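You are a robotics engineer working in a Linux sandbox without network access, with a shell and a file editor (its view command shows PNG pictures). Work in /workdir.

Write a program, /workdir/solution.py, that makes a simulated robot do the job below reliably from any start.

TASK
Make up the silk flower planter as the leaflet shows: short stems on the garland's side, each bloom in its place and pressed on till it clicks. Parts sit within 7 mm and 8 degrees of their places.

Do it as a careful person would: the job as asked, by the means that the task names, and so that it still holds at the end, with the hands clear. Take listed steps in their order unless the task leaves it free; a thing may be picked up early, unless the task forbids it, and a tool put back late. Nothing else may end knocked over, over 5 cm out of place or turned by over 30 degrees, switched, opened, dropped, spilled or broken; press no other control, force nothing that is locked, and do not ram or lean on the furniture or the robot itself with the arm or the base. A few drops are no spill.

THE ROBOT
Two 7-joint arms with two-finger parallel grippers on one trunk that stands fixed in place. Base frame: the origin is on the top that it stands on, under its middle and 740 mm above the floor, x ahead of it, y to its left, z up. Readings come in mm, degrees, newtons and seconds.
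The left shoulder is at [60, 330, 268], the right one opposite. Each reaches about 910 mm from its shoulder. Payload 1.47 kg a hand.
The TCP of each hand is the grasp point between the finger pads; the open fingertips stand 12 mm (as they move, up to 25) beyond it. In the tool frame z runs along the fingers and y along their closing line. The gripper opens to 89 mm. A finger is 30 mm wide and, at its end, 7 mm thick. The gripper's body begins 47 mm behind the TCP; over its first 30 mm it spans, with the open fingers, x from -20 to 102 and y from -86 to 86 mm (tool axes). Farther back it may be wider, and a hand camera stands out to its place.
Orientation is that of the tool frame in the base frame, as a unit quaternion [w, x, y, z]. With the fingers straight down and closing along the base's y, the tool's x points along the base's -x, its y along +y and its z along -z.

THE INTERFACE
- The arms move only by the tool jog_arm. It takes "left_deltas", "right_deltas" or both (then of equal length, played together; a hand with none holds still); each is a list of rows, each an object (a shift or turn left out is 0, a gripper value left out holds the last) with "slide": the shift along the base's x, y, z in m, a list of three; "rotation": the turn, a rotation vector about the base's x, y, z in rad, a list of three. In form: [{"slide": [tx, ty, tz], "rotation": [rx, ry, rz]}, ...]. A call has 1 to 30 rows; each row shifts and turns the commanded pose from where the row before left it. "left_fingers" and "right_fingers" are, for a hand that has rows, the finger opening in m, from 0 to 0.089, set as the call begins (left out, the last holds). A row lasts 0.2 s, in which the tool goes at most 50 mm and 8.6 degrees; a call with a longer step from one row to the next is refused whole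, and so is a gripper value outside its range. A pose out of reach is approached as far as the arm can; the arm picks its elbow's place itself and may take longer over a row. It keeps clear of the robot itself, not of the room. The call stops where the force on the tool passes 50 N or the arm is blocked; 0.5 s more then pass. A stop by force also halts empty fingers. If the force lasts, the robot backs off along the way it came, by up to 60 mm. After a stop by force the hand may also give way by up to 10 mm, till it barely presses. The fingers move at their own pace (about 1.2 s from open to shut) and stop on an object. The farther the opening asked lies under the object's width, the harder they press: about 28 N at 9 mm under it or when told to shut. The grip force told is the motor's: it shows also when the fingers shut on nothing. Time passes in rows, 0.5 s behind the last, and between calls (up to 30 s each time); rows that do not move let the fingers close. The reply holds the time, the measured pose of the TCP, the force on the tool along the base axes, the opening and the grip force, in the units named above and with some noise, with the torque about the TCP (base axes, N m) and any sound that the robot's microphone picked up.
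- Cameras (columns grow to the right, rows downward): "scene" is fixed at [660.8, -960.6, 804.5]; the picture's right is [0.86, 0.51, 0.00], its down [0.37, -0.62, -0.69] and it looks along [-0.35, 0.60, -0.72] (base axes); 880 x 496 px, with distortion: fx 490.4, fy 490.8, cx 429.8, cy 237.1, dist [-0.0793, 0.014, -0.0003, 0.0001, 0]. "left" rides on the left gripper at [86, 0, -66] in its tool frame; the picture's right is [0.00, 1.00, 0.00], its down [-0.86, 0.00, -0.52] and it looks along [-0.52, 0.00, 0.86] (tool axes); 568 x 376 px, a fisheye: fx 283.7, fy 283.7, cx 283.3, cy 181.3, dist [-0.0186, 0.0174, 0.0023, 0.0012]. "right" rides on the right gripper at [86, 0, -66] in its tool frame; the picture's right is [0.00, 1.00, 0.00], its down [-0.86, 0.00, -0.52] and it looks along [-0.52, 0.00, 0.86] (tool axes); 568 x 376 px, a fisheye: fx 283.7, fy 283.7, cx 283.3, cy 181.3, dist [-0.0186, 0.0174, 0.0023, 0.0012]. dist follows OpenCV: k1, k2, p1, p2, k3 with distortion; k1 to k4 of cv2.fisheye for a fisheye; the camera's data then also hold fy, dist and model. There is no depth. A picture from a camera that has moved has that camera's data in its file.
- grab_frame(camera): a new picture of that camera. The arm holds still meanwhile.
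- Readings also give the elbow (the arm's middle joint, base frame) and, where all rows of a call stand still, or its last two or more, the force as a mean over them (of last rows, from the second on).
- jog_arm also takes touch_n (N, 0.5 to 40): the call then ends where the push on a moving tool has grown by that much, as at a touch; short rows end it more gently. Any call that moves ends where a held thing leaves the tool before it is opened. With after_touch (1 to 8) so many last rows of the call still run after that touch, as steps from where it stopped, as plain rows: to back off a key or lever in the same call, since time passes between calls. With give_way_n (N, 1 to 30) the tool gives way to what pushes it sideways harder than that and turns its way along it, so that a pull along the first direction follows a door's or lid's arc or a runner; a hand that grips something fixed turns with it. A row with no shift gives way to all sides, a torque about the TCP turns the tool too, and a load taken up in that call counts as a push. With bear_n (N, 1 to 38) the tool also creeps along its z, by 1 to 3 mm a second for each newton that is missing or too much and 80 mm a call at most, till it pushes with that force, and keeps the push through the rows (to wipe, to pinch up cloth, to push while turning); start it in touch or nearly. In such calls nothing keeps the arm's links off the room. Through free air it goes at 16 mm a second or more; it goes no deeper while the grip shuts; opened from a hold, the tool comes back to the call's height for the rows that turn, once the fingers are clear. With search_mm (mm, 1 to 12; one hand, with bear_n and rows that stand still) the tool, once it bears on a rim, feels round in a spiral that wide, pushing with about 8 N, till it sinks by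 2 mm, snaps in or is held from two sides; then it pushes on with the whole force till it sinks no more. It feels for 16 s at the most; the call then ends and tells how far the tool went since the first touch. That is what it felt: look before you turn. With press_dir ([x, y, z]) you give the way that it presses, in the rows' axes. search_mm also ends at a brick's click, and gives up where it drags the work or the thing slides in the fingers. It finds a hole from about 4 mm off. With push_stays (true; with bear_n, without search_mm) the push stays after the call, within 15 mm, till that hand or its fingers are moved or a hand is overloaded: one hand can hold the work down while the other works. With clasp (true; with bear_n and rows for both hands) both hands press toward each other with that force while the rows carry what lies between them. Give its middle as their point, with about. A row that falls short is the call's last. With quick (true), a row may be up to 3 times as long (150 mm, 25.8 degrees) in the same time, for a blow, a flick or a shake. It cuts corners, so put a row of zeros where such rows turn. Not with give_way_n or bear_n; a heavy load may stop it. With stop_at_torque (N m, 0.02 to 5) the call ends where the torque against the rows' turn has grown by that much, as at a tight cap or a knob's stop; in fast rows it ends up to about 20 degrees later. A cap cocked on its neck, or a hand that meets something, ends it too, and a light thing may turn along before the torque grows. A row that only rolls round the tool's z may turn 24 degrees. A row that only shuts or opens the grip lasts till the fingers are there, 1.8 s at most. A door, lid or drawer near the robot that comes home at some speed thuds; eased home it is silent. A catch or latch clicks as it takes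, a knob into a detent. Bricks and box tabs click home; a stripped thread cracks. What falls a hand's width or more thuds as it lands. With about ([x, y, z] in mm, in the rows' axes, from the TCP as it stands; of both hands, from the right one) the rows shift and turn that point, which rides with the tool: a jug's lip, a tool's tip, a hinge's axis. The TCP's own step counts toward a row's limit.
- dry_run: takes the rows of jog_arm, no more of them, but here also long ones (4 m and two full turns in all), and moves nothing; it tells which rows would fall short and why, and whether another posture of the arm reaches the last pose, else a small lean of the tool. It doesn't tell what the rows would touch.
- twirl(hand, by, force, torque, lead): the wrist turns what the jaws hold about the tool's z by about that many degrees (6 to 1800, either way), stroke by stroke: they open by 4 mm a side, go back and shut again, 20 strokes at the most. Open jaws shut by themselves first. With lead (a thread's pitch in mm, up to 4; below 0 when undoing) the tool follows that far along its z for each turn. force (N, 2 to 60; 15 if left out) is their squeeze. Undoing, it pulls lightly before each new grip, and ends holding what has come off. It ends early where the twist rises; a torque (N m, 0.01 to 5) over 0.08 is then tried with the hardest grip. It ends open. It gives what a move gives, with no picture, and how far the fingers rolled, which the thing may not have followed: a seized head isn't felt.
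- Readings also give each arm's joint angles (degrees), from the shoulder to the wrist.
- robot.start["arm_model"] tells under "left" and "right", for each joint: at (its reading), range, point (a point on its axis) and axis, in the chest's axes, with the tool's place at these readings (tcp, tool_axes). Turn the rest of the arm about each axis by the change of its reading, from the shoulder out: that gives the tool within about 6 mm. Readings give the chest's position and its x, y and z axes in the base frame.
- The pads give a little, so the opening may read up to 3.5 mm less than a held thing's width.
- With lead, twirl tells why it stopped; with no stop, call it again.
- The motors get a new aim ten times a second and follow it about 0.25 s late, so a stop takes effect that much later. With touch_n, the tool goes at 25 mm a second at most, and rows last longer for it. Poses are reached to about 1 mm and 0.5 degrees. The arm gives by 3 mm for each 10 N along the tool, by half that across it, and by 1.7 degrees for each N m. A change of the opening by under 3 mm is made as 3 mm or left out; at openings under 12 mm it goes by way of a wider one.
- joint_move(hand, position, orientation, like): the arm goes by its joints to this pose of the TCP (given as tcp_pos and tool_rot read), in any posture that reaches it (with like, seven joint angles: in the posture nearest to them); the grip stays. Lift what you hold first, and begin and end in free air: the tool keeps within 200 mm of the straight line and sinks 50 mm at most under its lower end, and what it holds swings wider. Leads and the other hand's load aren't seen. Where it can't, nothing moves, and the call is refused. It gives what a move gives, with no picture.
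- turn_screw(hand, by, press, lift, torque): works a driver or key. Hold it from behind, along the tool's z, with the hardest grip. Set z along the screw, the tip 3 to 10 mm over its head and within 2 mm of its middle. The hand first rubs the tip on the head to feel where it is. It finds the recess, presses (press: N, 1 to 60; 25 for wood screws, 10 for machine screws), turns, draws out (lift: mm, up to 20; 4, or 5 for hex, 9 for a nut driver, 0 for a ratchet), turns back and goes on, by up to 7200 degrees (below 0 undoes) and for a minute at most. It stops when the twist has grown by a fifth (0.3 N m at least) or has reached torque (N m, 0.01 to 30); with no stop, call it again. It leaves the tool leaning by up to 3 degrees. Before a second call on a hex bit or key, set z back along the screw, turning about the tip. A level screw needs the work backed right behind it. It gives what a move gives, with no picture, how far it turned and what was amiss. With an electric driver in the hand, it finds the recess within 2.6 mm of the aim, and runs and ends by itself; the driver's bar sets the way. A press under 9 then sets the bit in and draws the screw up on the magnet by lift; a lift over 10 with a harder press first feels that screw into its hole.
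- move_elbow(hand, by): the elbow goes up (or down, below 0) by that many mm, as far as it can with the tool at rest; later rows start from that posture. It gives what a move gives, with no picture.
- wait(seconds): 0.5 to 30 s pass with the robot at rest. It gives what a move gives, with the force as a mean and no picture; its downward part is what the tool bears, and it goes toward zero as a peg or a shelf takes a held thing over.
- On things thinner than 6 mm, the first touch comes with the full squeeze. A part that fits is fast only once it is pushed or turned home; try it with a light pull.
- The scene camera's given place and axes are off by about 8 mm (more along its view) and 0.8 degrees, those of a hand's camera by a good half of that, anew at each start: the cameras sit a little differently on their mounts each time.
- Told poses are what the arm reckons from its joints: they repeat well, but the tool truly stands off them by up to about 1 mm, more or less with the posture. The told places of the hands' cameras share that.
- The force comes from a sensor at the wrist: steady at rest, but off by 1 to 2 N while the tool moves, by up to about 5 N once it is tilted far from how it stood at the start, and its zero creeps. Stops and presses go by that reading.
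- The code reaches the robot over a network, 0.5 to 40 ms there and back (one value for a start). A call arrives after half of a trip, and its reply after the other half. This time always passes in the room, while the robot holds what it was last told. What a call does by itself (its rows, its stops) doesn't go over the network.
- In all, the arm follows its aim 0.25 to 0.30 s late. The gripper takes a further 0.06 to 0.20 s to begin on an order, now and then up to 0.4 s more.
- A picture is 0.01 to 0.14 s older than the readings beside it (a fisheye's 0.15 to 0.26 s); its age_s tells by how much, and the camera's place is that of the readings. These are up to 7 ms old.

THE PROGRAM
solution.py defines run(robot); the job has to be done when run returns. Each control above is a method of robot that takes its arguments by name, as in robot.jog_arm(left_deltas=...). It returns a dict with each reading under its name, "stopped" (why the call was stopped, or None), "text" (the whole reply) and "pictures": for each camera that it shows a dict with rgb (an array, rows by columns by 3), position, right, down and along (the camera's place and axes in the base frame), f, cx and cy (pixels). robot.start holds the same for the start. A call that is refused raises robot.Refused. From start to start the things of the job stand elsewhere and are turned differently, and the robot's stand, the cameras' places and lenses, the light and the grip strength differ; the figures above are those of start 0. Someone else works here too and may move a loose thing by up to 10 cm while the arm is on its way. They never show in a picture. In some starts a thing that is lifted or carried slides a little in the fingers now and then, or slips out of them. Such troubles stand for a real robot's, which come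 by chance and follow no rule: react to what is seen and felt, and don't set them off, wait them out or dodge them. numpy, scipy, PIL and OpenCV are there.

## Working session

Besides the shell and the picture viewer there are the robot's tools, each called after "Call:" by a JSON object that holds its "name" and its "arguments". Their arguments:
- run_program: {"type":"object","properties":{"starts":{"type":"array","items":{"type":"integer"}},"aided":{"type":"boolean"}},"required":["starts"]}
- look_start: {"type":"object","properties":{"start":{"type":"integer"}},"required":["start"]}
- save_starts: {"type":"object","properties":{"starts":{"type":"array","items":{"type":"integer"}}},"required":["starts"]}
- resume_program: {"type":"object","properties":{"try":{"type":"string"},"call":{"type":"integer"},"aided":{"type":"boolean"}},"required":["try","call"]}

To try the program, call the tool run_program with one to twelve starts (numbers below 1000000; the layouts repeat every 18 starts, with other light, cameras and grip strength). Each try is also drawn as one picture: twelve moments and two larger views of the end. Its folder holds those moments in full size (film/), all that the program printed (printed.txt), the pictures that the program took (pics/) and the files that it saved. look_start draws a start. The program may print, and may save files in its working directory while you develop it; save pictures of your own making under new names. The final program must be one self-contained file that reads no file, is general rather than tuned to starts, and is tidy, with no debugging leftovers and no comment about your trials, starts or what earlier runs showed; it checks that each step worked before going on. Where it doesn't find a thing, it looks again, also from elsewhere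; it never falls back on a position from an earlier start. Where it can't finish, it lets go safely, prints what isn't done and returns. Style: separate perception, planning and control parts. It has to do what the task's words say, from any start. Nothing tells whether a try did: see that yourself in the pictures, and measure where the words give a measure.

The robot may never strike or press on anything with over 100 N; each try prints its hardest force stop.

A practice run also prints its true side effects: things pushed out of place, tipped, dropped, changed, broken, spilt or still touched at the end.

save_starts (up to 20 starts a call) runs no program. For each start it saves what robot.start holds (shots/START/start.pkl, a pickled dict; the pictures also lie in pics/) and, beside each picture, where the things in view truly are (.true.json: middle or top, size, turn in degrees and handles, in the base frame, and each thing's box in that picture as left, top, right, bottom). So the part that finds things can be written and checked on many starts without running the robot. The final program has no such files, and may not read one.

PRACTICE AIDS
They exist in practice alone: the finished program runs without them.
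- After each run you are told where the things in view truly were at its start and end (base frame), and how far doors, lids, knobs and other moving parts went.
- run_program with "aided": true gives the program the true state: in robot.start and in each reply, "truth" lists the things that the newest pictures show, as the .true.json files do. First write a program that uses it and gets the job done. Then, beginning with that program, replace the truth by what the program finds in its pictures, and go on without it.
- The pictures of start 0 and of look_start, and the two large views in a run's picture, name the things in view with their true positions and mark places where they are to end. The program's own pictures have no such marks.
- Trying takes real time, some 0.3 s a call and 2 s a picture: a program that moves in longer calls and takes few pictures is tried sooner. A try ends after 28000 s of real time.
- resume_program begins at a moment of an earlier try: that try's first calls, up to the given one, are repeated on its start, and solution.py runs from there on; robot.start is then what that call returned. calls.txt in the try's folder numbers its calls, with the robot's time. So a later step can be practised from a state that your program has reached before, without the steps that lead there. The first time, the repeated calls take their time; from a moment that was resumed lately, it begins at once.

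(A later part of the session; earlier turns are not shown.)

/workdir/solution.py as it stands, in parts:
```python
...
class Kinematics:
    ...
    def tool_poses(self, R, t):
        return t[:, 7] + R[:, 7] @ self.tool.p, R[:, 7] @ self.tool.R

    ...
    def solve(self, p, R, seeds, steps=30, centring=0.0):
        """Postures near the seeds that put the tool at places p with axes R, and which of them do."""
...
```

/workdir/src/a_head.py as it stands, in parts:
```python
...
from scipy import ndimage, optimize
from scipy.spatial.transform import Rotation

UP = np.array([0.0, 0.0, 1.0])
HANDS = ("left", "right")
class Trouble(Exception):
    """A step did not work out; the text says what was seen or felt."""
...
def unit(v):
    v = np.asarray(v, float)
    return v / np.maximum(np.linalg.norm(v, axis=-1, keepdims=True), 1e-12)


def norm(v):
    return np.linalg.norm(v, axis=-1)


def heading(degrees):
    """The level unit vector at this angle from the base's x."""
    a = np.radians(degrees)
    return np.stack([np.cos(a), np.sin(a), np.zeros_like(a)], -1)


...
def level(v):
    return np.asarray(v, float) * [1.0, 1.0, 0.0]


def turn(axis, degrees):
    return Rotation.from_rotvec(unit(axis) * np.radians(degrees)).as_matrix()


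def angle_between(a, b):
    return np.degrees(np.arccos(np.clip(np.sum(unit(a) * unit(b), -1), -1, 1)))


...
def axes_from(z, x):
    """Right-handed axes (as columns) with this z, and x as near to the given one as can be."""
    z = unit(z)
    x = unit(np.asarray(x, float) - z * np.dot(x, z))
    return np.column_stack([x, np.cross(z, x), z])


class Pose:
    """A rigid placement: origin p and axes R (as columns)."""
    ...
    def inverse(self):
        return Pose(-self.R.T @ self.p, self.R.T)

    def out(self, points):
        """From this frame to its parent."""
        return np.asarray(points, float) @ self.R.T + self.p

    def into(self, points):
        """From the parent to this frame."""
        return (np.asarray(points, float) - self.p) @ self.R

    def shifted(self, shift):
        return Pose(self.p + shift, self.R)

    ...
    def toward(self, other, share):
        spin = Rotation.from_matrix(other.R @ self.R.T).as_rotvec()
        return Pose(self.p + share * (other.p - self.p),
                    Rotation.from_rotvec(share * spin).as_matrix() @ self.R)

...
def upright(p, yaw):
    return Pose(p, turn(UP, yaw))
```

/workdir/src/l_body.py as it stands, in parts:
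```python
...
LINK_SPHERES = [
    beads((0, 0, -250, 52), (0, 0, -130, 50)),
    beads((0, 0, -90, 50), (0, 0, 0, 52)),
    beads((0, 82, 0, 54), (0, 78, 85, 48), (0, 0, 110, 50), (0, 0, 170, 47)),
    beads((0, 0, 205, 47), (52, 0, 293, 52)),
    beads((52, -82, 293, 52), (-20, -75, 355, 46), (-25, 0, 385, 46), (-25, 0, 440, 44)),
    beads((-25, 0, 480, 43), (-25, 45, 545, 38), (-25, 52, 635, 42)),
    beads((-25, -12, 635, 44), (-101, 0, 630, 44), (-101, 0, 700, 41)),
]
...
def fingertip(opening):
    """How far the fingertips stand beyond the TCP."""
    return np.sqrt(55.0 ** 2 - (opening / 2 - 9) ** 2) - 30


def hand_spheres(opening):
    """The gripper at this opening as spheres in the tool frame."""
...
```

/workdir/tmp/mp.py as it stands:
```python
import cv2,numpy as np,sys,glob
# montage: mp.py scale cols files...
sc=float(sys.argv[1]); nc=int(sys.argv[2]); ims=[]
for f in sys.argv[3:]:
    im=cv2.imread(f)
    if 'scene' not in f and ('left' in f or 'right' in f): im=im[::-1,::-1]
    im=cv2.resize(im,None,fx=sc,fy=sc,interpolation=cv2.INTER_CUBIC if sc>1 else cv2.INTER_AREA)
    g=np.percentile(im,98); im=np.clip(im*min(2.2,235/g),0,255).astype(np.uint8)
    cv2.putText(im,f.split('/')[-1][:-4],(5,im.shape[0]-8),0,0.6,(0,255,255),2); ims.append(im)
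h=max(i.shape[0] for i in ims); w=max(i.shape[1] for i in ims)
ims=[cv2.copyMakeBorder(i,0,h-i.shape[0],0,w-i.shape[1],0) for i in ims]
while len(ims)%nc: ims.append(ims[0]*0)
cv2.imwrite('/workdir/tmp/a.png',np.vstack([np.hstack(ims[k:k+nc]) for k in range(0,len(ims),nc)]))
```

View /workdir/tmp/a.png

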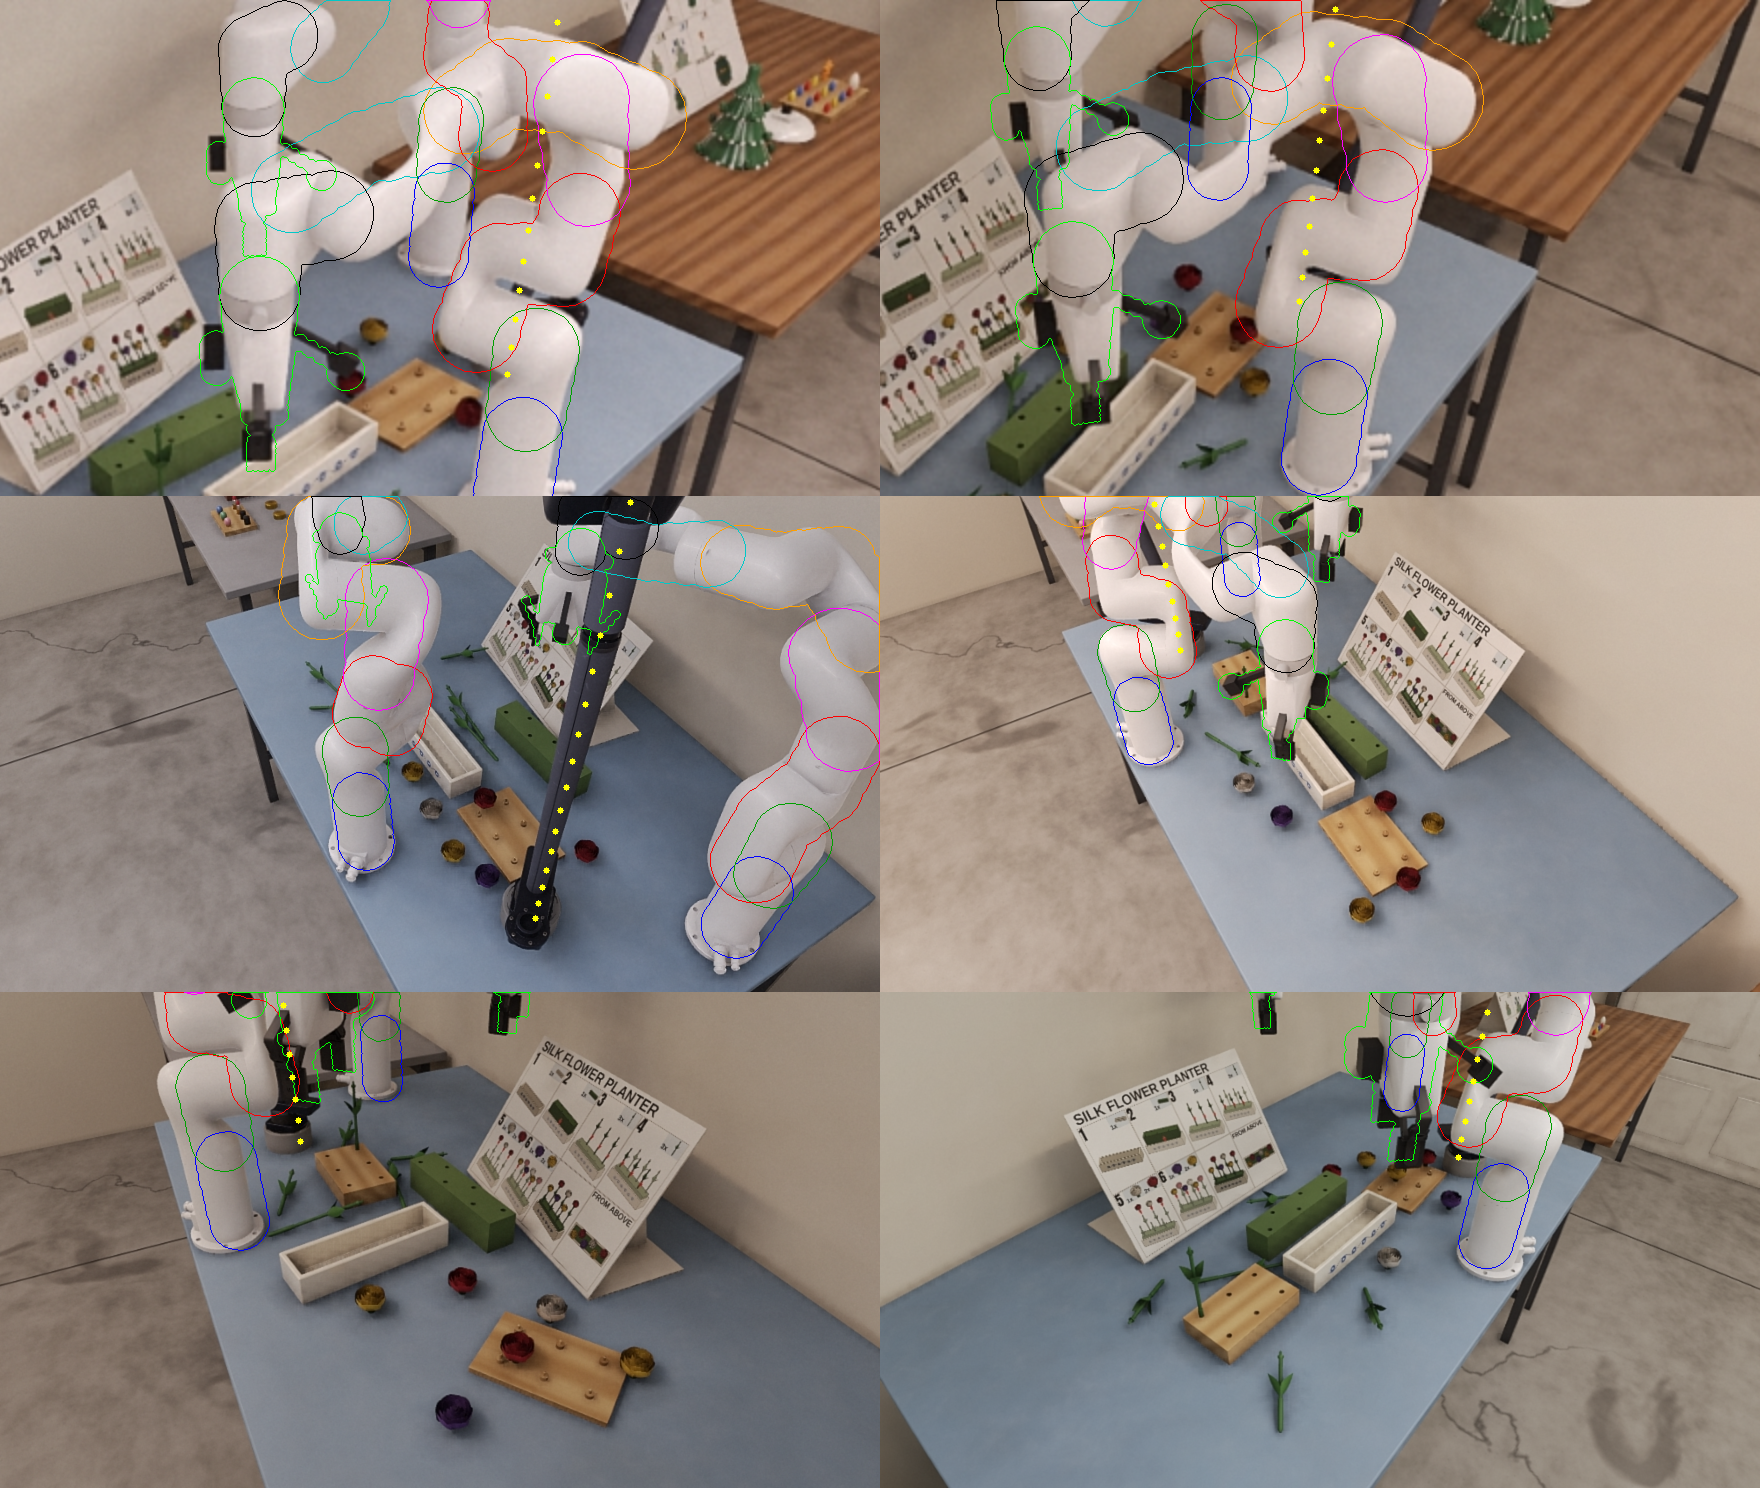

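```bash
cd /workdir && sed -i 's|beads((-25, 0, 480, 43), (-25, 45, 545, 38), (-25, 52, 635, 42)),|beads((-25, 0, 470, 43), (-25, -50, 530, 38), (-25, -58, 635, 42)),|; s|beads((-25, -12, 635, 44), (-101, 0, 630, 44)|beads((-25, 12, 635, 44), (-101, 0, 630, 44)|' src/l_body.py
cat > src/b_kit.py <<'E'
# The kit. Boxes are length, width and height; their frame stands under their middle, x along them.
PLANTER = np.array([270.0, 76.0, 52.0])
PLANTER_WALL = 8.0
PLANTER_FLOOR = 8.0
HOLDER = np.array([250.0, 56.0, 62.0])
HOLES = np.array([(x, 16.0 * (-1) ** (i + 1), HOLDER[2]) for i, x in enumerate(np.linspace(-105, 105, 6))])
HOLE_DEPTH = 46.0
STEM_LENGTH = {"long": 179.0, "short": 124.0}
STEM_FOOT = 48.0
PIN = 9.0
BLOOM_HEIGHT = 40.0
BLOOM_WIDTH = 44.0
BLOOM_OUTLINE = [(0, 5.5), (9, 6), (13, 13), (19, 19.5), (26, 22), (34, 22), (40, 14)]


def stem_outline(length, leaves=True):
    """Radius along a stem, from its foot to the end of the pin that takes the bloom."""
    fan = [(length - 70, 3), (length - 41, 23), (length - 39, 23), (length - 38.9, 3)] if leaves else []
    return [(0, 1.5), (2, 3), (5, 3.8), (STEM_FOOT, 3.8), (STEM_FOOT + 0.5, 3), *fan, (length - 14, 3),
            (length - 11, 5), (length - PIN, 5), (length - PIN + 0.1, 2), (length - 2, 2), (length, 0.8)]


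@dataclass(eq=False)
class Part:
    """A stem or a bloom: where its lower end is and which way it points from there."""
    kind: str
    foot: np.ndarray
    axis: np.ndarray
    score: float = 0.0

    @property
    def is_stem(self):
        return self.kind in STEM_LENGTH

    @property
    def length(self):
        return STEM_LENGTH.get(self.kind, BLOOM_HEIGHT)

    @property
    def outline(self):
        return stem_outline(self.length) if self.is_stem else BLOOM_OUTLINE

    @property
    def tip(self):
        return self.at(self.length)

    @property
    def middle(self):
        return self.at(self.length / 2)

    @property
    def lean(self):
        return angle_between(self.axis, UP)

    def at(self, along):
        return self.foot + np.multiply.outer(along, self.axis)

    def placed(self, pose):
        return Part(self.kind, pose.out(self.foot), pose.R @ self.axis, self.score)


E
cat > src/m_world.py <<'E'
class Box:
    def __init__(self, pose, low, high):
        low, high = np.array(low, float), np.array(high, float)
        self.pose, self.half = pose * Pose((low + high) / 2), (high - low) / 2
        reach = np.abs(self.pose.R) @ self.half
        self.bounds = self.pose.p - reach, self.pose.p + reach

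    @classmethod
    def standing(cls, pose, size):
        return cls(pose, (-size[0] / 2, -size[1] / 2, 0), (size[0] / 2, size[1] / 2, size[2]))

    def distance(self, points):
        over = np.abs(self.pose.into(points)) - self.half
        return norm(np.maximum(over, 0)) + np.minimum(over.max(-1), 0)


class Turned:
    """A solid of revolution, given by its radius along its axis."""

    def __init__(self, foot, axis, outline):
        self.foot, self.axis, self.outline = np.array(foot, float), unit(axis), np.array(outline, float)
        ends = self.foot + np.outer(self.outline[[0, -1], 0], self.axis)
        radius = self.outline[:, 1].max()
        self.bounds = ends.min(0) - radius, ends.max(0) + radius

    def distance(self, points):
        along = (points - self.foot) @ self.axis
        flat = np.stack([along, norm(points - self.foot - along[:, None] * self.axis)], -1)
        rim = np.vstack([self.outline[0] * [1, 0], self.outline, self.outline[-1] * [1, 0]])
        start, run = rim[:-1], np.diff(rim, axis=0)
        offset = flat[:, None] - start
        share = np.clip((offset * run).sum(-1) / np.maximum((run * run).sum(-1), 1e-9), 0, 1)
        gap = norm(offset - share[..., None] * run).min(1)
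        inside = flat[:, 1] < np.interp(along, *self.outline.T, left=-1, right=-1)
        return np.where(inside, -gap, gap)


class Balls:
    def __init__(self, spheres):
        self.centres, self.radii = spheres[:, :3], spheres[:, 3]
        self.bounds = (self.centres - self.radii[:, None]).min(0), (self.centres + self.radii[:, None]).max(0)

    def distance(self, points):
        return (cdist(points, self.centres) - self.radii).min(1)


CAMERA_POLE = [Turned((-12, 0, 0), UP, [(0, 52), (105, 52), (150, 30), (640, 30), (650, 100), (950, 100)])]
FAR = 45.0


def clearance(solids, centres, radii):
    """The gap between each sphere and the nearest solid, FAR at the most."""
    points, reach = centres.reshape(-1, 3), np.broadcast_to(radii, centres.shape[:-1]).ravel()
    gaps = np.full(len(points), FAR)
    low, high = (points - (reach + FAR)[:, None]).T.copy(), (points + (reach + FAR)[:, None]).T.copy()
    for solid in solids:
        near = np.flatnonzero((low[2] < solid.bounds[1][2]) & (high[2] > solid.bounds[0][2]))
        for k in (0, 1):
            near = near[(low[k, near] < solid.bounds[1][k]) & (high[k, near] > solid.bounds[0][k])]
        if len(near):
            gaps[near] = np.minimum(gaps[near], solid.distance(points[near]) - reach[near])
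    return gaps.reshape(centres.shape[:-1])


def carried(spheres, R, t):
    """Centres of these spheres for each of many turns and shifts."""
    return spheres[:, :3] @ R.transpose(0, 2, 1) + t[:, None]


class Arm(Kinematics):
    """An arm's joints together with its shape."""

    def __init__(self, hand, model, chest):
        super().__init__(model, chest)
        side = 1 if hand == "right" else -1
        self.hand = hand
        self.shape = [spheres * [1, side, 1, 1] + [*self.shoulder, 0] for spheres in LINK_SPHERES]
        self.link_of = np.concatenate([[k] * len(spheres) for k, spheres in enumerate(self.shape)])
        self.link_radii = np.concatenate([spheres[:, 3] for spheres in self.shape])

    def link_centres(self, R, t):
        return np.concatenate([carried(spheres, R[:, k], t[:, k]) for k, spheres in enumerate(self.shape)], 1)

    def solids(self, q, tool_spheres):
        """The arm at rest as an obstacle."""
        centres = self.link_centres(*self.links(q))[0]
        links = np.column_stack([centres, self.link_radii])
        tool = np.column_stack([self.pose(q).out(tool_spheres[:, :3]), tool_spheres[:, 3]])
        return [Balls(links[self.link_of < 2]), Balls(links[(self.link_of >= 2) & (self.link_of < 5)]),
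                Balls(links[self.link_of >= 5]), Balls(tool)]


class Space:
    """Where one arm may go, with its gripper and load as given, among the solids of the room and the robot."""
    LINK_GAP, ROBOT_GAP, SELF_GAP, JOINT_GAP = 22.0, 22.0, 6.0, 7.0

    def __init__(self, arm, tool_spheres, room, robot):
        self.arm, self.tool_spheres, self.room, self.robot = arm, tool_spheres, room, robot

    def tool_gap(self, p, R):
        """The gap between the room and the gripper with its load, for many poses."""
        return clearance(self.room, carried(self.tool_spheres, R, p), self.tool_spheres[:, 3]).min(1)

    def arm_slack(self, q):
        """What is left of the safety gaps that concern the links and the robot itself."""
        arm = self.arm
        R, t = arm.links(q)
        p, tool_R = arm.tool_poses(R, t)
        links, radii = arm.link_centres(R, t), arm.link_radii
        moving = arm.link_of >= 2
        bulky = self.tool_spheres[(self.tool_spheres[:, 3] > 7.5)][::2]
        tool = carried(bulky, tool_R, p)
        slack = [clearance(self.room, links[:, moving], radii[moving]).min(1) - self.LINK_GAP,
                 clearance(self.robot, links[:, moving], radii[moving]).min(1) - self.ROBOT_GAP,
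                 clearance(self.robot, tool, bulky[:, 3]).min(1) - self.ROBOT_GAP + 10,
                 3 * (arm.room(q) - self.JOINT_GAP)]
        for near, far, far_radii, gap in (
                (arm.link_of <= 3, tool, bulky[:, 3], self.ROBOT_GAP),
                (arm.link_of == 4, tool, bulky[:, 3], self.SELF_GAP),
                (arm.link_of == 5, tool[:, bulky[:, 2] > -140], bulky[bulky[:, 2] > -140, 3], self.SELF_GAP),
                (arm.link_of <= 2, links[:, arm.link_of >= 5], radii[arm.link_of >= 5], self.SELF_GAP + 8),
                (arm.link_of <= 1, links[:, arm.link_of == 4], radii[arm.link_of == 4], self.SELF_GAP + 8)):
            a = links[:, near]
            square = (a * a).sum(-1)[:, :, None] + (far * far).sum(-1)[:, None] - 2 * a @ far.transpose(0, 2, 1)
            slack.append((np.sqrt(np.maximum(square, 0)) - radii[near, None] - far_radii).min((1, 2)) - gap)
        return np.min(slack, 0)

    def slack(self, q, gap):
        """Above 0 where the postures are free, with this gap round the gripper."""
        q = np.atleast_2d(q)
        return np.minimum(self.arm_slack(q), self.tool_gap(*self.arm.tool_poses(*self.arm.links(q))) - gap)


E
cat > src/n_route.py <<'E'
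JOINT_WEIGHT = np.array([1.0, 1.0, 0.8, 0.8, 0.55, 0.55, 0.3])
TRAVEL_GAP = 22.0
RANDOM = np.random.default_rng(0)


def effort(a, b):
    return norm((a - b) * JOINT_WEIGHT)


def strain(q):
    """How far postures are from an easy one: elbow up, joints well inside their ranges and out of line."""
    q = np.atleast_2d(q)
    return (0.5 * np.abs(q[:, 2]) + 0.25 * np.abs(q[:, 4]) + np.maximum(np.abs(q[:, 1]) - 65, 0)
            + 1.5 * np.maximum(np.abs(q[:, [0, 2, 4, 6]]) - 145, 0).sum(1)
            + 2.0 * np.maximum(45 - q[:, 3], 0) + 1.5 * np.maximum(25 - np.abs(q[:, 5]), 0)
            + 1.5 * np.maximum(q[:, 5] - 150, 0) + 1.5 * np.maximum(-65 - q[:, 5], 0))


def seed_postures(arm, p, count):
    """Rough postures from which to solve for each of the places p; count for each."""
    p = np.repeat(p, count, 0)
    way = np.degrees(np.arctan2(*(p - arm.shoulder)[:, [1, 0]].T)) * arm.axes[0][2]
    seeds = RANDOM.normal([0, 0, 0, 110, 0, 70, 0], [30, 25, 35, 20, 60, 45, 100], (len(p), 7))
    seeds[:, 0] += way
    return np.clip(seeds, arm.low + 10, arm.high - 10)


def postures(space, poses, count=10, near=None):
    """Free postures for the poses, as (index of the pose, joints, slack)."""
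    p, R = np.array([pose.p for pose in poses]), np.array([pose.R for pose in poses])
    seeds = seed_postures(space.arm, p, count)
    if near is not None:
        seeds[::count] = near
    index = np.repeat(np.arange(len(poses)), count)
    q, solved = space.arm.solve(p[index], R[index], seeds, steps=24, centring=0.25)
    index, q = index[solved], q[solved]
    slack = space.arm_slack(q) if len(q) else np.zeros(0)
    return index[slack > 0], q[slack > 0], slack[slack > 0]


def follow(space, q, poses):
    """The postures that straight moves through the poses lead to from q, or None where they are not free."""
    here, path = space.arm.pose(q), [q]
    for pose in poses:
        distance, angle = here.gap(pose)
        for share in np.linspace(0, 1, int(max(distance / 30, angle / 10)) + 2)[1:]:
            step = here.toward(pose, share)
            q, solved = space.arm.solve(step.p, step.R, path[-1][None], steps=8)
            if not solved[0] or np.abs(q[0] - path[-1]).max() > 28:
                return None
            path.append(q[0])
        here = pose
    path = np.array(path)
    return path if space.arm_slack(path).min() > min(-4, space.arm_slack(path[:1])[0] - 2) else None


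def route(space, start, goal):
    """Postures to pass, each in a straight line of the joints, from start to goal; None if none is found."""
    ends = np.array([start, goal])
    lack = np.maximum(1.0 - space.slack(ends, TRAVEL_GAP), 0)
    if lack.max() > TRAVEL_GAP + 6:
        return None

    def free(a, b):
        """The share of the way from a to b that is free. Near the ends, the gaps may be as small as there."""
        q = np.linspace(a, b, int(effort(a, b) / 1.2) + 2)
        pardon = np.max([lack[k] * np.clip(1.15 - effort(q, ends[k]) / 25, 0, 1) for k in (0, 1)], 0)
        for first in range(0, len(q), 24):
            hits = np.flatnonzero(space.slack(q[first:first + 24], TRAVEL_GAP) + pardon[first:first + 24] < 0)
            if len(hits):
                return max(first + hits[0] - 2, 0) / (len(q) - 1)
        return 1.0

    if free(start, goal) == 1:
        return [goal]
    trees = [[(start, None)], [(goal, None)]]
    for tree in trees:
        pose = space.arm.pose(tree[0][0])
        for rise in (60, 130, 220):
            q, solved = space.arm.solve(pose.p + rise * UP, pose.R, tree[-1][0][None])
            if solved[0] and free(tree[-1][0], q[0]) == 1:
                tree.append((q[0], tree[-1]))

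    def grow(tree, target):
        parent = min(tree, key=lambda node: effort(node[0], target))
        share = free(parent[0], target)
        if share == 1 or share * effort(parent[0], target) > 4:
            tree.append((parent[0] + share * (target - parent[0]), parent))
            return tree[-1], share == 1
        return None, False

    def trail(node):
        return [] if node is None else trail(node[1]) + [node[0]]

    for attempt in range(400):
        side = attempt % 2
        if attempt < 2:
            node = trees[side][-1]
        else:
            blend = start + RANDOM.random() * (goal - start)
            spread = min(20 + attempt / 3, 70) / JOINT_WEIGHT ** 0.7
            node, _ = grow(trees[side], np.clip(RANDOM.normal(blend, spread), space.arm.low, space.arm.high))
        if node is None:
            continue
        other, joined = grow(trees[1 - side], node[0])
        if joined:
            a, b = (node, other) if side == 0 else (other, node)
            return shortened(trail(a) + trail(b)[::-1][1:], free)[1:]
    return None


def shortened(path, free):
    for _ in range(2):
        kept = [path[0]]
        at = 0
        while at < len(path) - 1:
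            at = next((k for k in range(len(path) - 1, at + 1, -1) if free(path[at], path[k]) == 1), at + 1)
            kept.append(path[at])
        for k in range(1, len(kept) - 1):
            for share in (0.6, 0.3):
                nearer = kept[k] + share * ((kept[k - 1] + kept[k + 1]) / 2 - kept[k])
                if free(kept[k - 1], nearer) == 1 and free(nearer, kept[k + 1]) == 1:
                    kept[k] = nearer
                    break
        path = kept
    return path


E
sed -i 's/^from scipy.spatial.transform/from scipy.spatial.distance import cdist\nfrom scipy.spatial.transform/' src/a_head.py
cat > tmp/e2.py <<'E'
import re, time
def quat(R):
    x,y,z,w=Rotation.from_matrix(R).as_quat(); return [w,x,y,z]
class X:
    def __init__(s,robot):
        s.r=robot; s.st=robot.start; s.T=robot.start.get('truth')
        s.arms={h:Arm(h,s.st['arm_model'][h],s.st['chest position']) for h in HANDS} if 'arm_model' in s.st else None
    def q(s,h): return np.array(s.st[h+'_joint angles'])
    def pose(s,h):
        w,x,y,z=s.st[h+'_tool_rot']; return Pose(s.st[h+'_tcp_pos'],Rotation.from_quat([x,y,z,w]).as_matrix())
    def space(s,h,room,w=None,extra=None):
        o=HANDS[1-HANDS.index(h)]
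        S=hand_spheres(s.st[h+'_grip_width'] if w is None else w)
        if extra is not None: S=np.vstack([S,extra])
        return Space(s.arms[h],S,room,CAMERA_POLE+s.arms[o].solids(s.q(o),hand_spheres(s.st[o+'_grip_width'])))
    def travel(s,sp,goal):
        h=sp.arm.hand; t=time.time(); path=route(sp,s.q(h),goal)
        if path is None: raise Trouble('no route')
        for q in path:
            q0=s.q(h); n=int(effort(q0,q)/60)+1
            for k in range(1,n+1):
                qq=q0+(q-q0)*k/n; P=sp.arm.pose(qq)
                s.st=s.r.joint_move(hand=h,position=list(P.p),orientation=quat(P.R),like=list(qq))
                d=np.abs(s.q(h)-qq).max()
                if d>3 or s.st['stopped']: print('  dev',np.round(s.q(h)-qq),np.round(qq),s.st['stopped'])
    def reach(s,sp,poses,then=lambda P:[]):
        h=sp.arm.hand
        i,q,sl=postures(sp,poses,max(8,200//len(poses)),s.q(h))
        for k in np.argsort(strain(q)+0.3*effort(q,s.q(h))-np.minimum(sl,20))[:30]:
            if follow(sp,q[k],then(poses[i[k]])) is not None:
                s.travel(sp,q[k]); return i[k]
        raise Trouble('no posture')
    def line(s,h,P,step=30,fingers=None,tag=None,**k):
        A=s.pose(h); d,a=A.gap(P); n=int(max(d/step,a/6))+1
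        rv=Rotation.from_matrix(P.R@A.R.T).as_rotvec()
        return s.jog(h,[{'slide':list((P.p-A.p)/n/1000),'rotation':list(rv/n)}]*n,fingers,tag,**k)
    def jog(s,h,rows,fingers=None,tag=None,**k):
        if fingers is not None: k[h+'_fingers']=fingers/1000
        s.st=s.r.jog_arm(**{h+'_deltas':rows},**k)
        extra=[l for l in s.st['text'].split('\n') if not re.match(r'(time_s|left_|right_|chest|left joints|right joints|hardest|stops so)',l)]
        if tag or extra: print(tag,s.st[h+'_tcp_pos'],'F',s.st[h+'_force'],'w',s.st[h+'_grip_width'],s.st[h+'_grip_force'],extra)
        return s.st
    def grip(s,h,w,tag=None): return s.jog(h,[{'slide':[0,0,0]}],w,tag)
    def pic(s,c,show=None):
        r=s.r.grab_frame(camera=c)
        if show: print([(t['name'],t['centre'],t['yaw'],t['tilt']) for t in r['truth'] if show in t['name']])
        return r
def troom(T,skip=()):
    room=[]
    for t in T:
        if any(t is k for k in skip): continue
        c=np.array(t['centre'],float); n=t['name']
        if 'leaflet' in n:
            P=upright(level(c),t['yaw']); room.append(Box(P*Pose((0,-96,0),turn([1,0,0],-27)),(-212,-2,0),(212,120,299)))
        elif n.endswith('stem') or n=='silk bloom':
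            p=tpart(t); room.append(Turned(p.foot,p.axis,p.outline))
        else: room.append(Box.standing(upright(level(c),t['yaw']),t['size']))
    sg=np.sign([t for t in T if 'planter' in t['name']][0]['centre'][1])
    room.append(Box(upright((0,0,0),-45*sg),(555,-2000,-500),(900,2000,1500)))
    room.append(Box(Pose(),(-2000,-2000,-300),(2000,2000,0)))
    return room
def tpart(t):
    ax=heading(t['yaw'])*np.sin(np.radians(t['tilt']))+UP*np.cos(np.radians(t['tilt']))
    kind=t['name'].split()[0]; p=Part(kind,np.zeros(3),ax); c=np.array(t['centre'],float)
    if p.is_stem and t['tilt']>45: c=c+5.5*unit(UP-ax*ax[2])
    p.foot=c-ax*p.length/2; return p
def look_pose(target,along,dist,x):
    CAMR=np.column_stack([[0,1,0],[-0.856,0,-0.517],[-0.517,0,0.856]])
    R=Rotation.from_matrix(axes_from(along,np.cross(x,along))@CAMR.T).as_matrix()
    return Pose(np.asarray(target)-unit(along)*dist-R@[86,0,-66.],R)
E
cat > tmp/e2b.py <<'E'
def run(robot):
    x=X(robot); T=x.T; get=lambda n:[t for t in T if t['name']==n]
    H,PL=get('stem holder')[0],get('garland planter')[0]
    room=troom(T); h='right'; o='left'
    x.reach(x.space(o,room),[Pose((250,150,350),axes_from(-UP,heading(a))) for a in range(0,360,30)])
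    HP=upright(level(H['centre']),H['yaw']); PP=upright(level(PL['centre']),PL['yaw'])
    x.grip(h,70)
    G=[Pose((0,0,62-13+fingertip(55)),axes_from(-UP,[s,0,0])) for s in (1,-1)]
    k=x.reach(x.space(h,room),[(HP*g).shifted(70*UP) for g in G]); g=G[k]
    x.line(h,HP*g,tag='down'); x.grip(h,47,'grip')
    x.line(h,(HP*g).shifted(80*UP),tag='lift'); x.st=robot.wait(seconds=1); print(x.st[h+'_force'])
    x.line(h,(PP*g).shifted(80*UP)); x.line(h,(PP*g).shifted(58*UP),tag='over')
    x.line(h,(PP*g).shifted(2*UP),step=5,tag='in',touch_n=6)
    x.grip(h,70,'open'); x.line(h,(PP*g).shifted(90*UP)); x.pic(h,'holder')
    H['centre']=PL['centre']; H['yaw']=PL['yaw']; H['size']=[250,56,70]
    for t,hole,alpha in ((get('long stem')[0],1,45),(get('short stem')[2],2,45)):
        st=tpart(t); room=troom(T,[t])
        d=-st.axis; n=unit(UP-st.axis*st.axis[2])
        z=d*np.cos(np.radians(alpha))-n*np.sin(np.radians(alpha)); R=axes_from(z,d)
        sg=70 if st.kind=='long' else 42
        c=st.at(sg); corner=c-n*min(c[2]-2,11)
        P=Pose(corner-R@[-14.5,0,24],R)
        x.grip(h,26); sp=x.space(h,room); print('gap',sp.tool_gap(P.p[None],P.R[None]))
        x.reach(sp,[P.shifted(60*UP)],lambda _:[P]); x.pic(h)
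        x.line(h,P.shifted(12*UP)); x.line(h,P,step=4,touch_n=6,tag='at'); x.pic(h); x.grip(h,0,'grip'); x.pic(h)
        held=st.placed(x.pose(h).inverse())
        x.line(h,P.shifted(70*UP),tag='lift'); x.pic(h)
        top=PP.out(HOLES[hole]+[0,0,8])
        sp=x.space(h,room,extra=np.array([[*held.at(s),8] for s in np.arange(8,st.length,10)]))
        cand=[]
        for a in range(-60,61,15):
            Rz=turn(UP,a)@axes_from(UP,PP.R[:,1])@axes_from(held.axis,[0,0,1]).T
            cand.append(Pose(top+40*UP-Rz@held.foot,Rz))
        cand=[c for c in cand if sp.tool_gap(c.p[None],c.R[None])[0]>3]
        C=cand[x.reach(sp,cand,lambda c:[c.shifted(-60*UP)])]
        x.line(h,C.shifted(-35*UP),tag='hover'); x.pic(h,'stem'); 
        x.line(h,C.shifted((-40-(sg-26))*UP),step=3,touch_n=5,tag='insert'); x.pic(h)
        x.grip(h,20,'open'); x.pic(h,st.kind)
        x.line(h,x.pose(h).shifted(-unit(level(C.R[:,2]))*60)); x.pic(h,st.kind)
        x.line(h,x.pose(h).shifted(60*UP))
        t['centre']=list(top+UP*(st.length/2-46)); t['tilt']=0
E
cat > build.sh <<'E'
#!/bin/bash
cd /workdir; cat "$@" > solution.py; python3 -m py_compile solution.py
E
chmod +x build.sh; ./build.sh src/{a_head,b_kit,k_kin,l_body,m_world,n_route}.py tmp/e2.py tmp/e2b.py
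```

```text
(no output)
```

Call:
{"name": "run_program", "arguments": {"starts": [6], "aided": true}}

```text
start 6: the program ran to its end; ended at 66 s after 59 calls; force stops 0; side effects: none; picture: runs/007_start6/film.png
truly, at the start (base frame, mm): garland planter middle [380.0, -290.0, 26.0], turned -45.0 degrees; stem holder middle [445.0, -233.0, 31.0], turned -43.0 degrees; short stem middle [92.0, -223.0, 12.0], turned -27.0 degrees; long stem middle [384.0, -37.0, 11.0], turned -50.0 degrees; short stem middle [206.0, -352.0, 12.0], turned 162.0 degrees; long stem middle [570.0, -189.0, 8.0], turned 82.0 degrees; short stem middle [335.0, -422.0, 12.0], turned -121.0 degrees; long stem middle [334.0, 68.0, 11.0], turned 32.0 degrees; silk bloom middle [724.0, -484.0, 20.0], turned 125.0 degrees; silk bloom middle [561.0, -383.0, 30.0], turned 163.0 degrees; silk bloom middle [652.0, -577.0, 20.0], turned -100.0 degrees; silk bloom middle [447.0, -512.0, 20.0], turned -30.0 degrees; silk bloom middle [499.0, -564.0, 20.0], turned 171.0 degrees; silk bloom middle [567.0, -627.0, 20.0], turned -72.0 degrees; planter leaflet middle [666.0, -73.0, 133.0], turned -38.0 degrees; stem block middle [202.0, -103.0, 18.0], turned -45.0 degrees
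truly, at the end (base frame, mm): garland planter middle [380.0, -290.0, 26.0], turned -45.0 degrees; stem holder middle [381.0, -291.0, 39.0], turned -45.0 degrees; short stem middle [92.0, -223.0, 12.0], turned -27.0 degrees; long stem middle [359.0, -244.0, 149.0], turned 101.0 degrees; short stem middle [206.0, -352.0, 12.0], turned 162.0 degrees; long stem middle [570.0, -189.0, 8.0], turned 82.0 degrees; short stem middle [351.0, -284.0, 87.0], turned 147.0 degrees; long stem middle [334.0, 68.0, 11.0], turned 32.0 degrees; silk bloom middle [724.0, -484.0, 20.0], turned 125.0 degrees; silk bloom middle [561.0, -383.0, 30.0], turned 163.0 degrees; silk bloom middle [652.0, -577.0, 20.0], turned -100.0 degrees; silk bloom middle [447.0, -512.0, 20.0], turned -30.0 degrees; silk bloom middle [499.0, -564.0, 20.0], turned 171.0 degrees; silk bloom middle [567.0, -627.0, 20.0], turned -72.0 degrees; bloom board middle [569.0, -470.0, 12.0], turned -45.0 degrees; stem block middle [202.0, -103.0, 18.0], turned -45.0 degrees
w 26.0 0.0 []
grip [374.0, -25.8, 31.3] F [0.2, -0.1, -0.3] w 6.0 23.3 []
lift [373.4, -25.7, 101.2] F [-0.1, 0.3, -0.4] w 6.0 22.9 []
  dev [ 10.  -0. -10.   0.  -0.  -0.   0.] [  6.  -2.   2. 137.  42.  68. -45.] None
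hover [351.8, -250.3, 151.0] F [-0.1, -0.3, -0.4] w 6.0 23.1 []
[('stem holder', [381.0, -290.0, 39.0], -45.0, 0), ('short stem', [92.0, -223.0, 12.0], -27.0, 78), ('long stem', [345.0, -228.0, 164.0], 108.0, 1), ('short stem', [206.0, -352.0, 12.0], 162.0, 78), ('long stem', [570.0, -189.0, 8.0], 82.0, 86), ('short stem', [335.0, -422.0, 12.0], -121.0, 78), ('long stem', [334.0, 68.0, 11.0], 32.0, 83), ('stem block', [202.0, -103.0, 18.0], -45.0, 0)]
insert [352.2, -250.5, 146.0] F [-0.2, -0.4, 0.3] w 6.0 23.1 ["stopped in row 4 (right hand): the force on the tool changed by as much as was asked; the commanded pose now lies on the row's line, as far along as the tool got"]
open [352.1, -250.5, 145.9] F [-0.2, -0.1, -0.3] w 20.1 0.0 []
[('long stem', [352.0, -244.0, 158.0], 109.0, 12), ('long stem', [570.0, -189.0, 8.0], 82.0, 86), ('long stem', [334.0, 68.0, 11.0], 32.0, 83)]
[('long stem', [353.0, -253.0, 149.0], 101.0, 17), ('long stem', [570.0, -189.0, 8.0], 82.0, 86), ('long stem', [334.0, 68.0, 11.0], 32.0, 83)]
gap [2.21125274]
at [343.3, -406.9, 30.3] F [-0.8, -0.7, -0.2] w 26.0 0.1 []
grip [343.2, -407.1, 30.2] F [-1.1, -0.7, -0.4] w 8.0 24.4 []
lift [343.8, -407.4, 99.9] F [-0.5, -0.6, -0.8] w 8.0 24.0 []
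hover [358.9, -301.4, 124.0] F [-0.4, -0.2, -0.3] w 8.0 23.3 []
[('stem holder', [381.0, -291.0, 39.0], -45.0, 0), ('short stem', [92.0, -223.0, 12.0], -27.0, 78), ('long stem', [359.0, -244.0, 149.0], 101.0, 13), ('short stem', [206.0, -352.0, 12.0], 162.0, 78), ('long stem', [570.0, -189.0, 8.0], 82.0, 86), ('short stem', [353.0, -280.0, 138.0], 113.0, 1), ('long stem', [334.0, 68.0, 11.0], 32.0, 83), ('stem block', [202.0, -103.0, 18.0], -45.0, 0)]
insert [359.0, -301.8, 118.5] F [-0.5, -0.3, 0.7] w 8.0 24.1 ["stopped in row 4 (right hand): the force on the tool changed by as much as was asked; the commanded pose now lies on the row's line, as far along as the tool got"]
open [359.0, -301.7, 118.4] F [-0.4, -0.1, -0.4] w 20.1 0.3 []
[('short stem', [92.0, -223.0, 12.0], -27.0, 78), ('short stem', [206.0, -352.0, 12.0], 162.0, 78), ('short stem', [351.0, -278.0, 117.0], 128.0, 6)]
[('short stem', [92.0, -223.0, 12.0], -27.0, 78), ('short stem', [206.0, -352.0, 12.0], 162.0, 78), ('short stem', [351.0, -285.0, 87.0], 147.0, 1)]
```

```bash
cd /workdir && head -22 runs/007_start6/printed.txt | cut -c1-330; python3 tmp/mp.py 1.0 3 $(ls runs/007_start6/pics/*right.png | tail -17 | sed -n '1p;2p;4p;5p;6p;7p;8p;9p;12p;14p;16p;17p')
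```

```text
down [444.9, -232.2, 70.9] F [-0.3, 0.0, -0.2] w 70.0 0.0 []
grip [444.9, -232.3, 70.8] F [-0.7, 0.1, -0.3] w 55.9 20.4 []
lift [444.3, -232.4, 150.8] F [0.3, -0.2, -1.1] w 55.9 20.8 []
[0.1, 0.0, -1.2]
over [379.3, -290.3, 128.3] F [-0.4, 0.0, -1.1] w 55.9 20.5 []
in [380.9, -290.0, 78.7] F [-0.8, -0.2, 1.3] w 55.9 20.0 ["stopped in row 12 (right hand): the force on the tool changed by as much as was asked; the commanded pose now lies on the row's line, as far along as the tool got"]
open [380.9, -290.1, 78.6] F [-0.3, 0.1, -0.1] w 69.5 0.1 []
[('stem holder', [381.0, -290.0, 39.0], -45.0, 0)]
gap [2.94619566]
at [373.9, -25.7, 31.3] F [0.0, -0.2, -0.3] w 26.0 0.0 []
grip [374.0, -25.8, 31.3] F [0.2, -0.1, -0.3] w 6.0 23.3 []
lift [373.4, -25.7, 101.2] F [-0.1, 0.3, -0.4] w 6.0 22.9 []
  dev [ 10.  -0. -10.   0.  -0.  -0.   0.] [  6.  -2.   2. 137.  42.  68. -45.] None
hover [351.8, -250.3, 151.0] F [-0.1, -0.3, -0.4] w 6.0 23.1 []
[('stem holder', [381.0, -290.0, 39.0], -45.0, 0), ('short stem', [92.0, -223.0, 12.0], -27.0, 78), ('long stem', [345.0, -228.0, 164.0], 108.0, 1), ('short stem', [206.0, -352.0, 12.0], 162.0, 78), ('long stem', [570.0, -189.0, 8.0], 82.0, 86), ('short stem', [335.0, -422.0, 12.0], -121.0, 78), ('long stem', [334.0, 68.0, 11.0]
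insert [352.2, -250.5, 146.0] F [-0.2, -0.4, 0.3] w 6.0 23.1 ["stopped in row 4 (right hand): the force on the tool changed by as much as was asked; the commanded pose now lies on the row's line, as far along as the tool got"]
open [352.1, -250.5, 145.9] F [-0.2, -0.1, -0.3] w 20.1 0.0 []
[('long stem', [352.0, -244.0, 158.0], 109.0, 12), ('long stem', [570.0, -189.0, 8.0], 82.0, 86), ('long stem', [334.0, 68.0, 11.0], 32.0, 83)]
[('long stem', [353.0, -253.0, 149.0], 101.0, 17), ('long stem', [570.0, -189.0, 8.0], 82.0, 86), ('long stem', [334.0, 68.0, 11.0], 32.0, 83)]
gap [2.21125274]
at [343.3, -406.9, 30.3] F [-0.8, -0.7, -0.2] w 26.0 0.1 []
grip [343.2, -407.1, 30.2] F [-1.1, -0.7, -0.4] w 8.0 24.4 []
```

View /workdir/tmp/a.png

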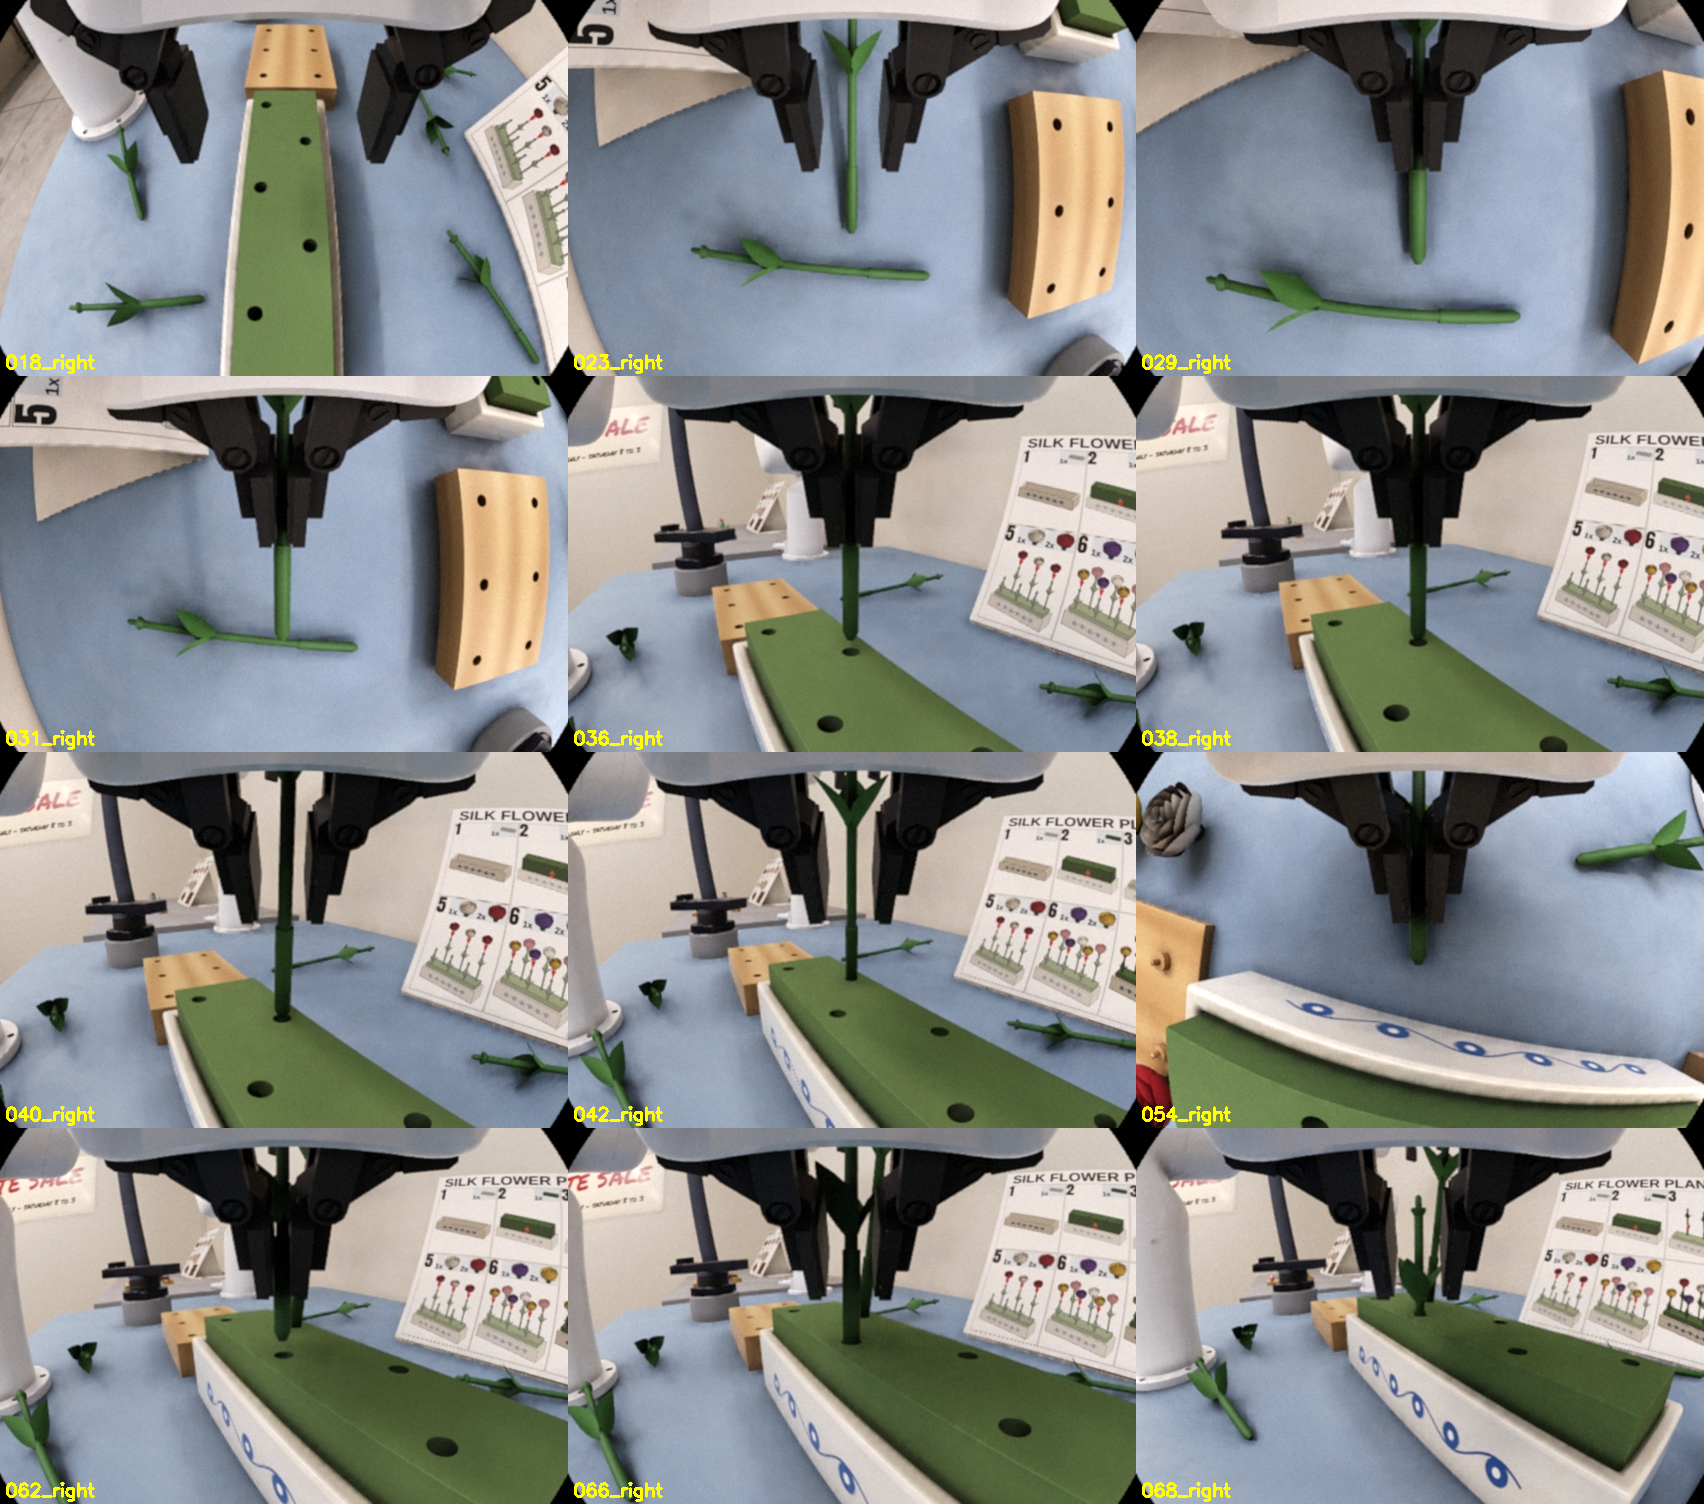

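```bash
cd /workdir && tr '\n' ';' < runs/007_start6/calls.txt; cat > tmp/e2c.py <<'E'
def run(robot):
    x=X(robot); h='right'; print(list(robot.start.keys())[-6:])
    H=x.pose(h); Y=H.R[:,1]; F=unit(level(H.R[:,2]))
    def tr(): 
        r=x.st
        print('    ',[(t['name'][:7],t['centre'],t['yaw'],t['tilt']) for t in x.pic(h)['truth'] if 'planter'==t['name'][-7:] or 'holder' in t['name'] or (t['name']=='long stem' and t['centre'][2]>50)], 'T',r[h+'_torque'])
    for name,off in (('0',0*Y),('f-1',-1*F),('f+1',F),('y1.5',1.5*Y)):
        x.line(h,H.shifted(off)); x.line(h,H.shifted(off),tag='start '+name)
        for d in (5,7,9,12):
            x.line(h,H.shifted(off-d*UP),step=3,tag=' d%d'%d)
            if abs(x.st[h+'_force'][2])>12: break
        tr(); x.line(h,H.shifted(off))
    for name,off in (('y2.5',2.5*Y),('f2.5',2.5*F)):
        x.line(h,H.shifted(off),tag='search '+name); t=x.st['time_s']
        x.jog(h,[{'slide':[0,0,0]}]*2,tag=' s',bear_n=5,search_mm=4,press_dir=[0,0,-1]); print(x.st['time_s']-t); tr()
        x.line(h,x.pose(h).shifted(UP*(H.p[2]-x.pose(h).p[2])),step=10)
E
./build.sh src/{a_head,b_kit,k_kin,l_body,m_world,n_route}.py tmp/e2.py tmp/e2c.py
```

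```text
1 1.4 s joint_move;2 2.7 s joint_move;3 3.9 s jog_arm;4 5.7 s joint_move;5 8.0 s joint_move;6 9.9 s jog_arm;7 11.3 s jog_arm;8 12.5 s jog_arm;9 14.0 s wait;10 15.2 s jog_arm;11 15.9 s jog_arm;12 19.0 s jog_arm;13 20.2 s jog_arm;14 21.4 s jog_arm;15 21.4 s grab_frame;16 23.0 s jog_arm;17 25.6 s joint_move;18 28.2 s joint_move;19 28.2 s grab_frame;20 29.2 s jog_arm;21 30.5 s jog_arm;22 30.6 s grab_frame;23 31.9 s jog_arm;24 32.0 s grab_frame;25 33.2 s jog_arm;26 33.2 s grab_frame;27 35.7 s joint_move;28 38.2 s joint_move;29 39.2 s jog_arm;30 39.2 s grab_frame;31 40.6 s jog_arm;32 40.6 s grab_frame;33 41.8 s jog_arm;34 41.8 s grab_frame;35 43.0 s jog_arm;36 43.0 s grab_frame;37 44.2 s jog_arm;38 45.2 s jog_arm;39 47.7 s joint_move;40 50.1 s joint_move;41 50.1 s grab_frame;42 51.1 s jog_arm;43 52.5 s jog_arm;44 52.5 s grab_frame;45 53.9 s jog_arm;46 53.9 s grab_frame;47 55.1 s jog_arm;48 55.1 s grab_frame;49 57.4 s joint_move;50 59.9 s joint_move;51 60.9 s jog_arm;52 60.9 s grab_frame;53 62.2 s jog_arm;54 62.2 s grab_frame;55 63.4 s jog_arm;56 63.5 s grab_frame;57 64.6 s jog_arm;58 64.7 s grab_frame;59 65.8 s jog_arm;
```

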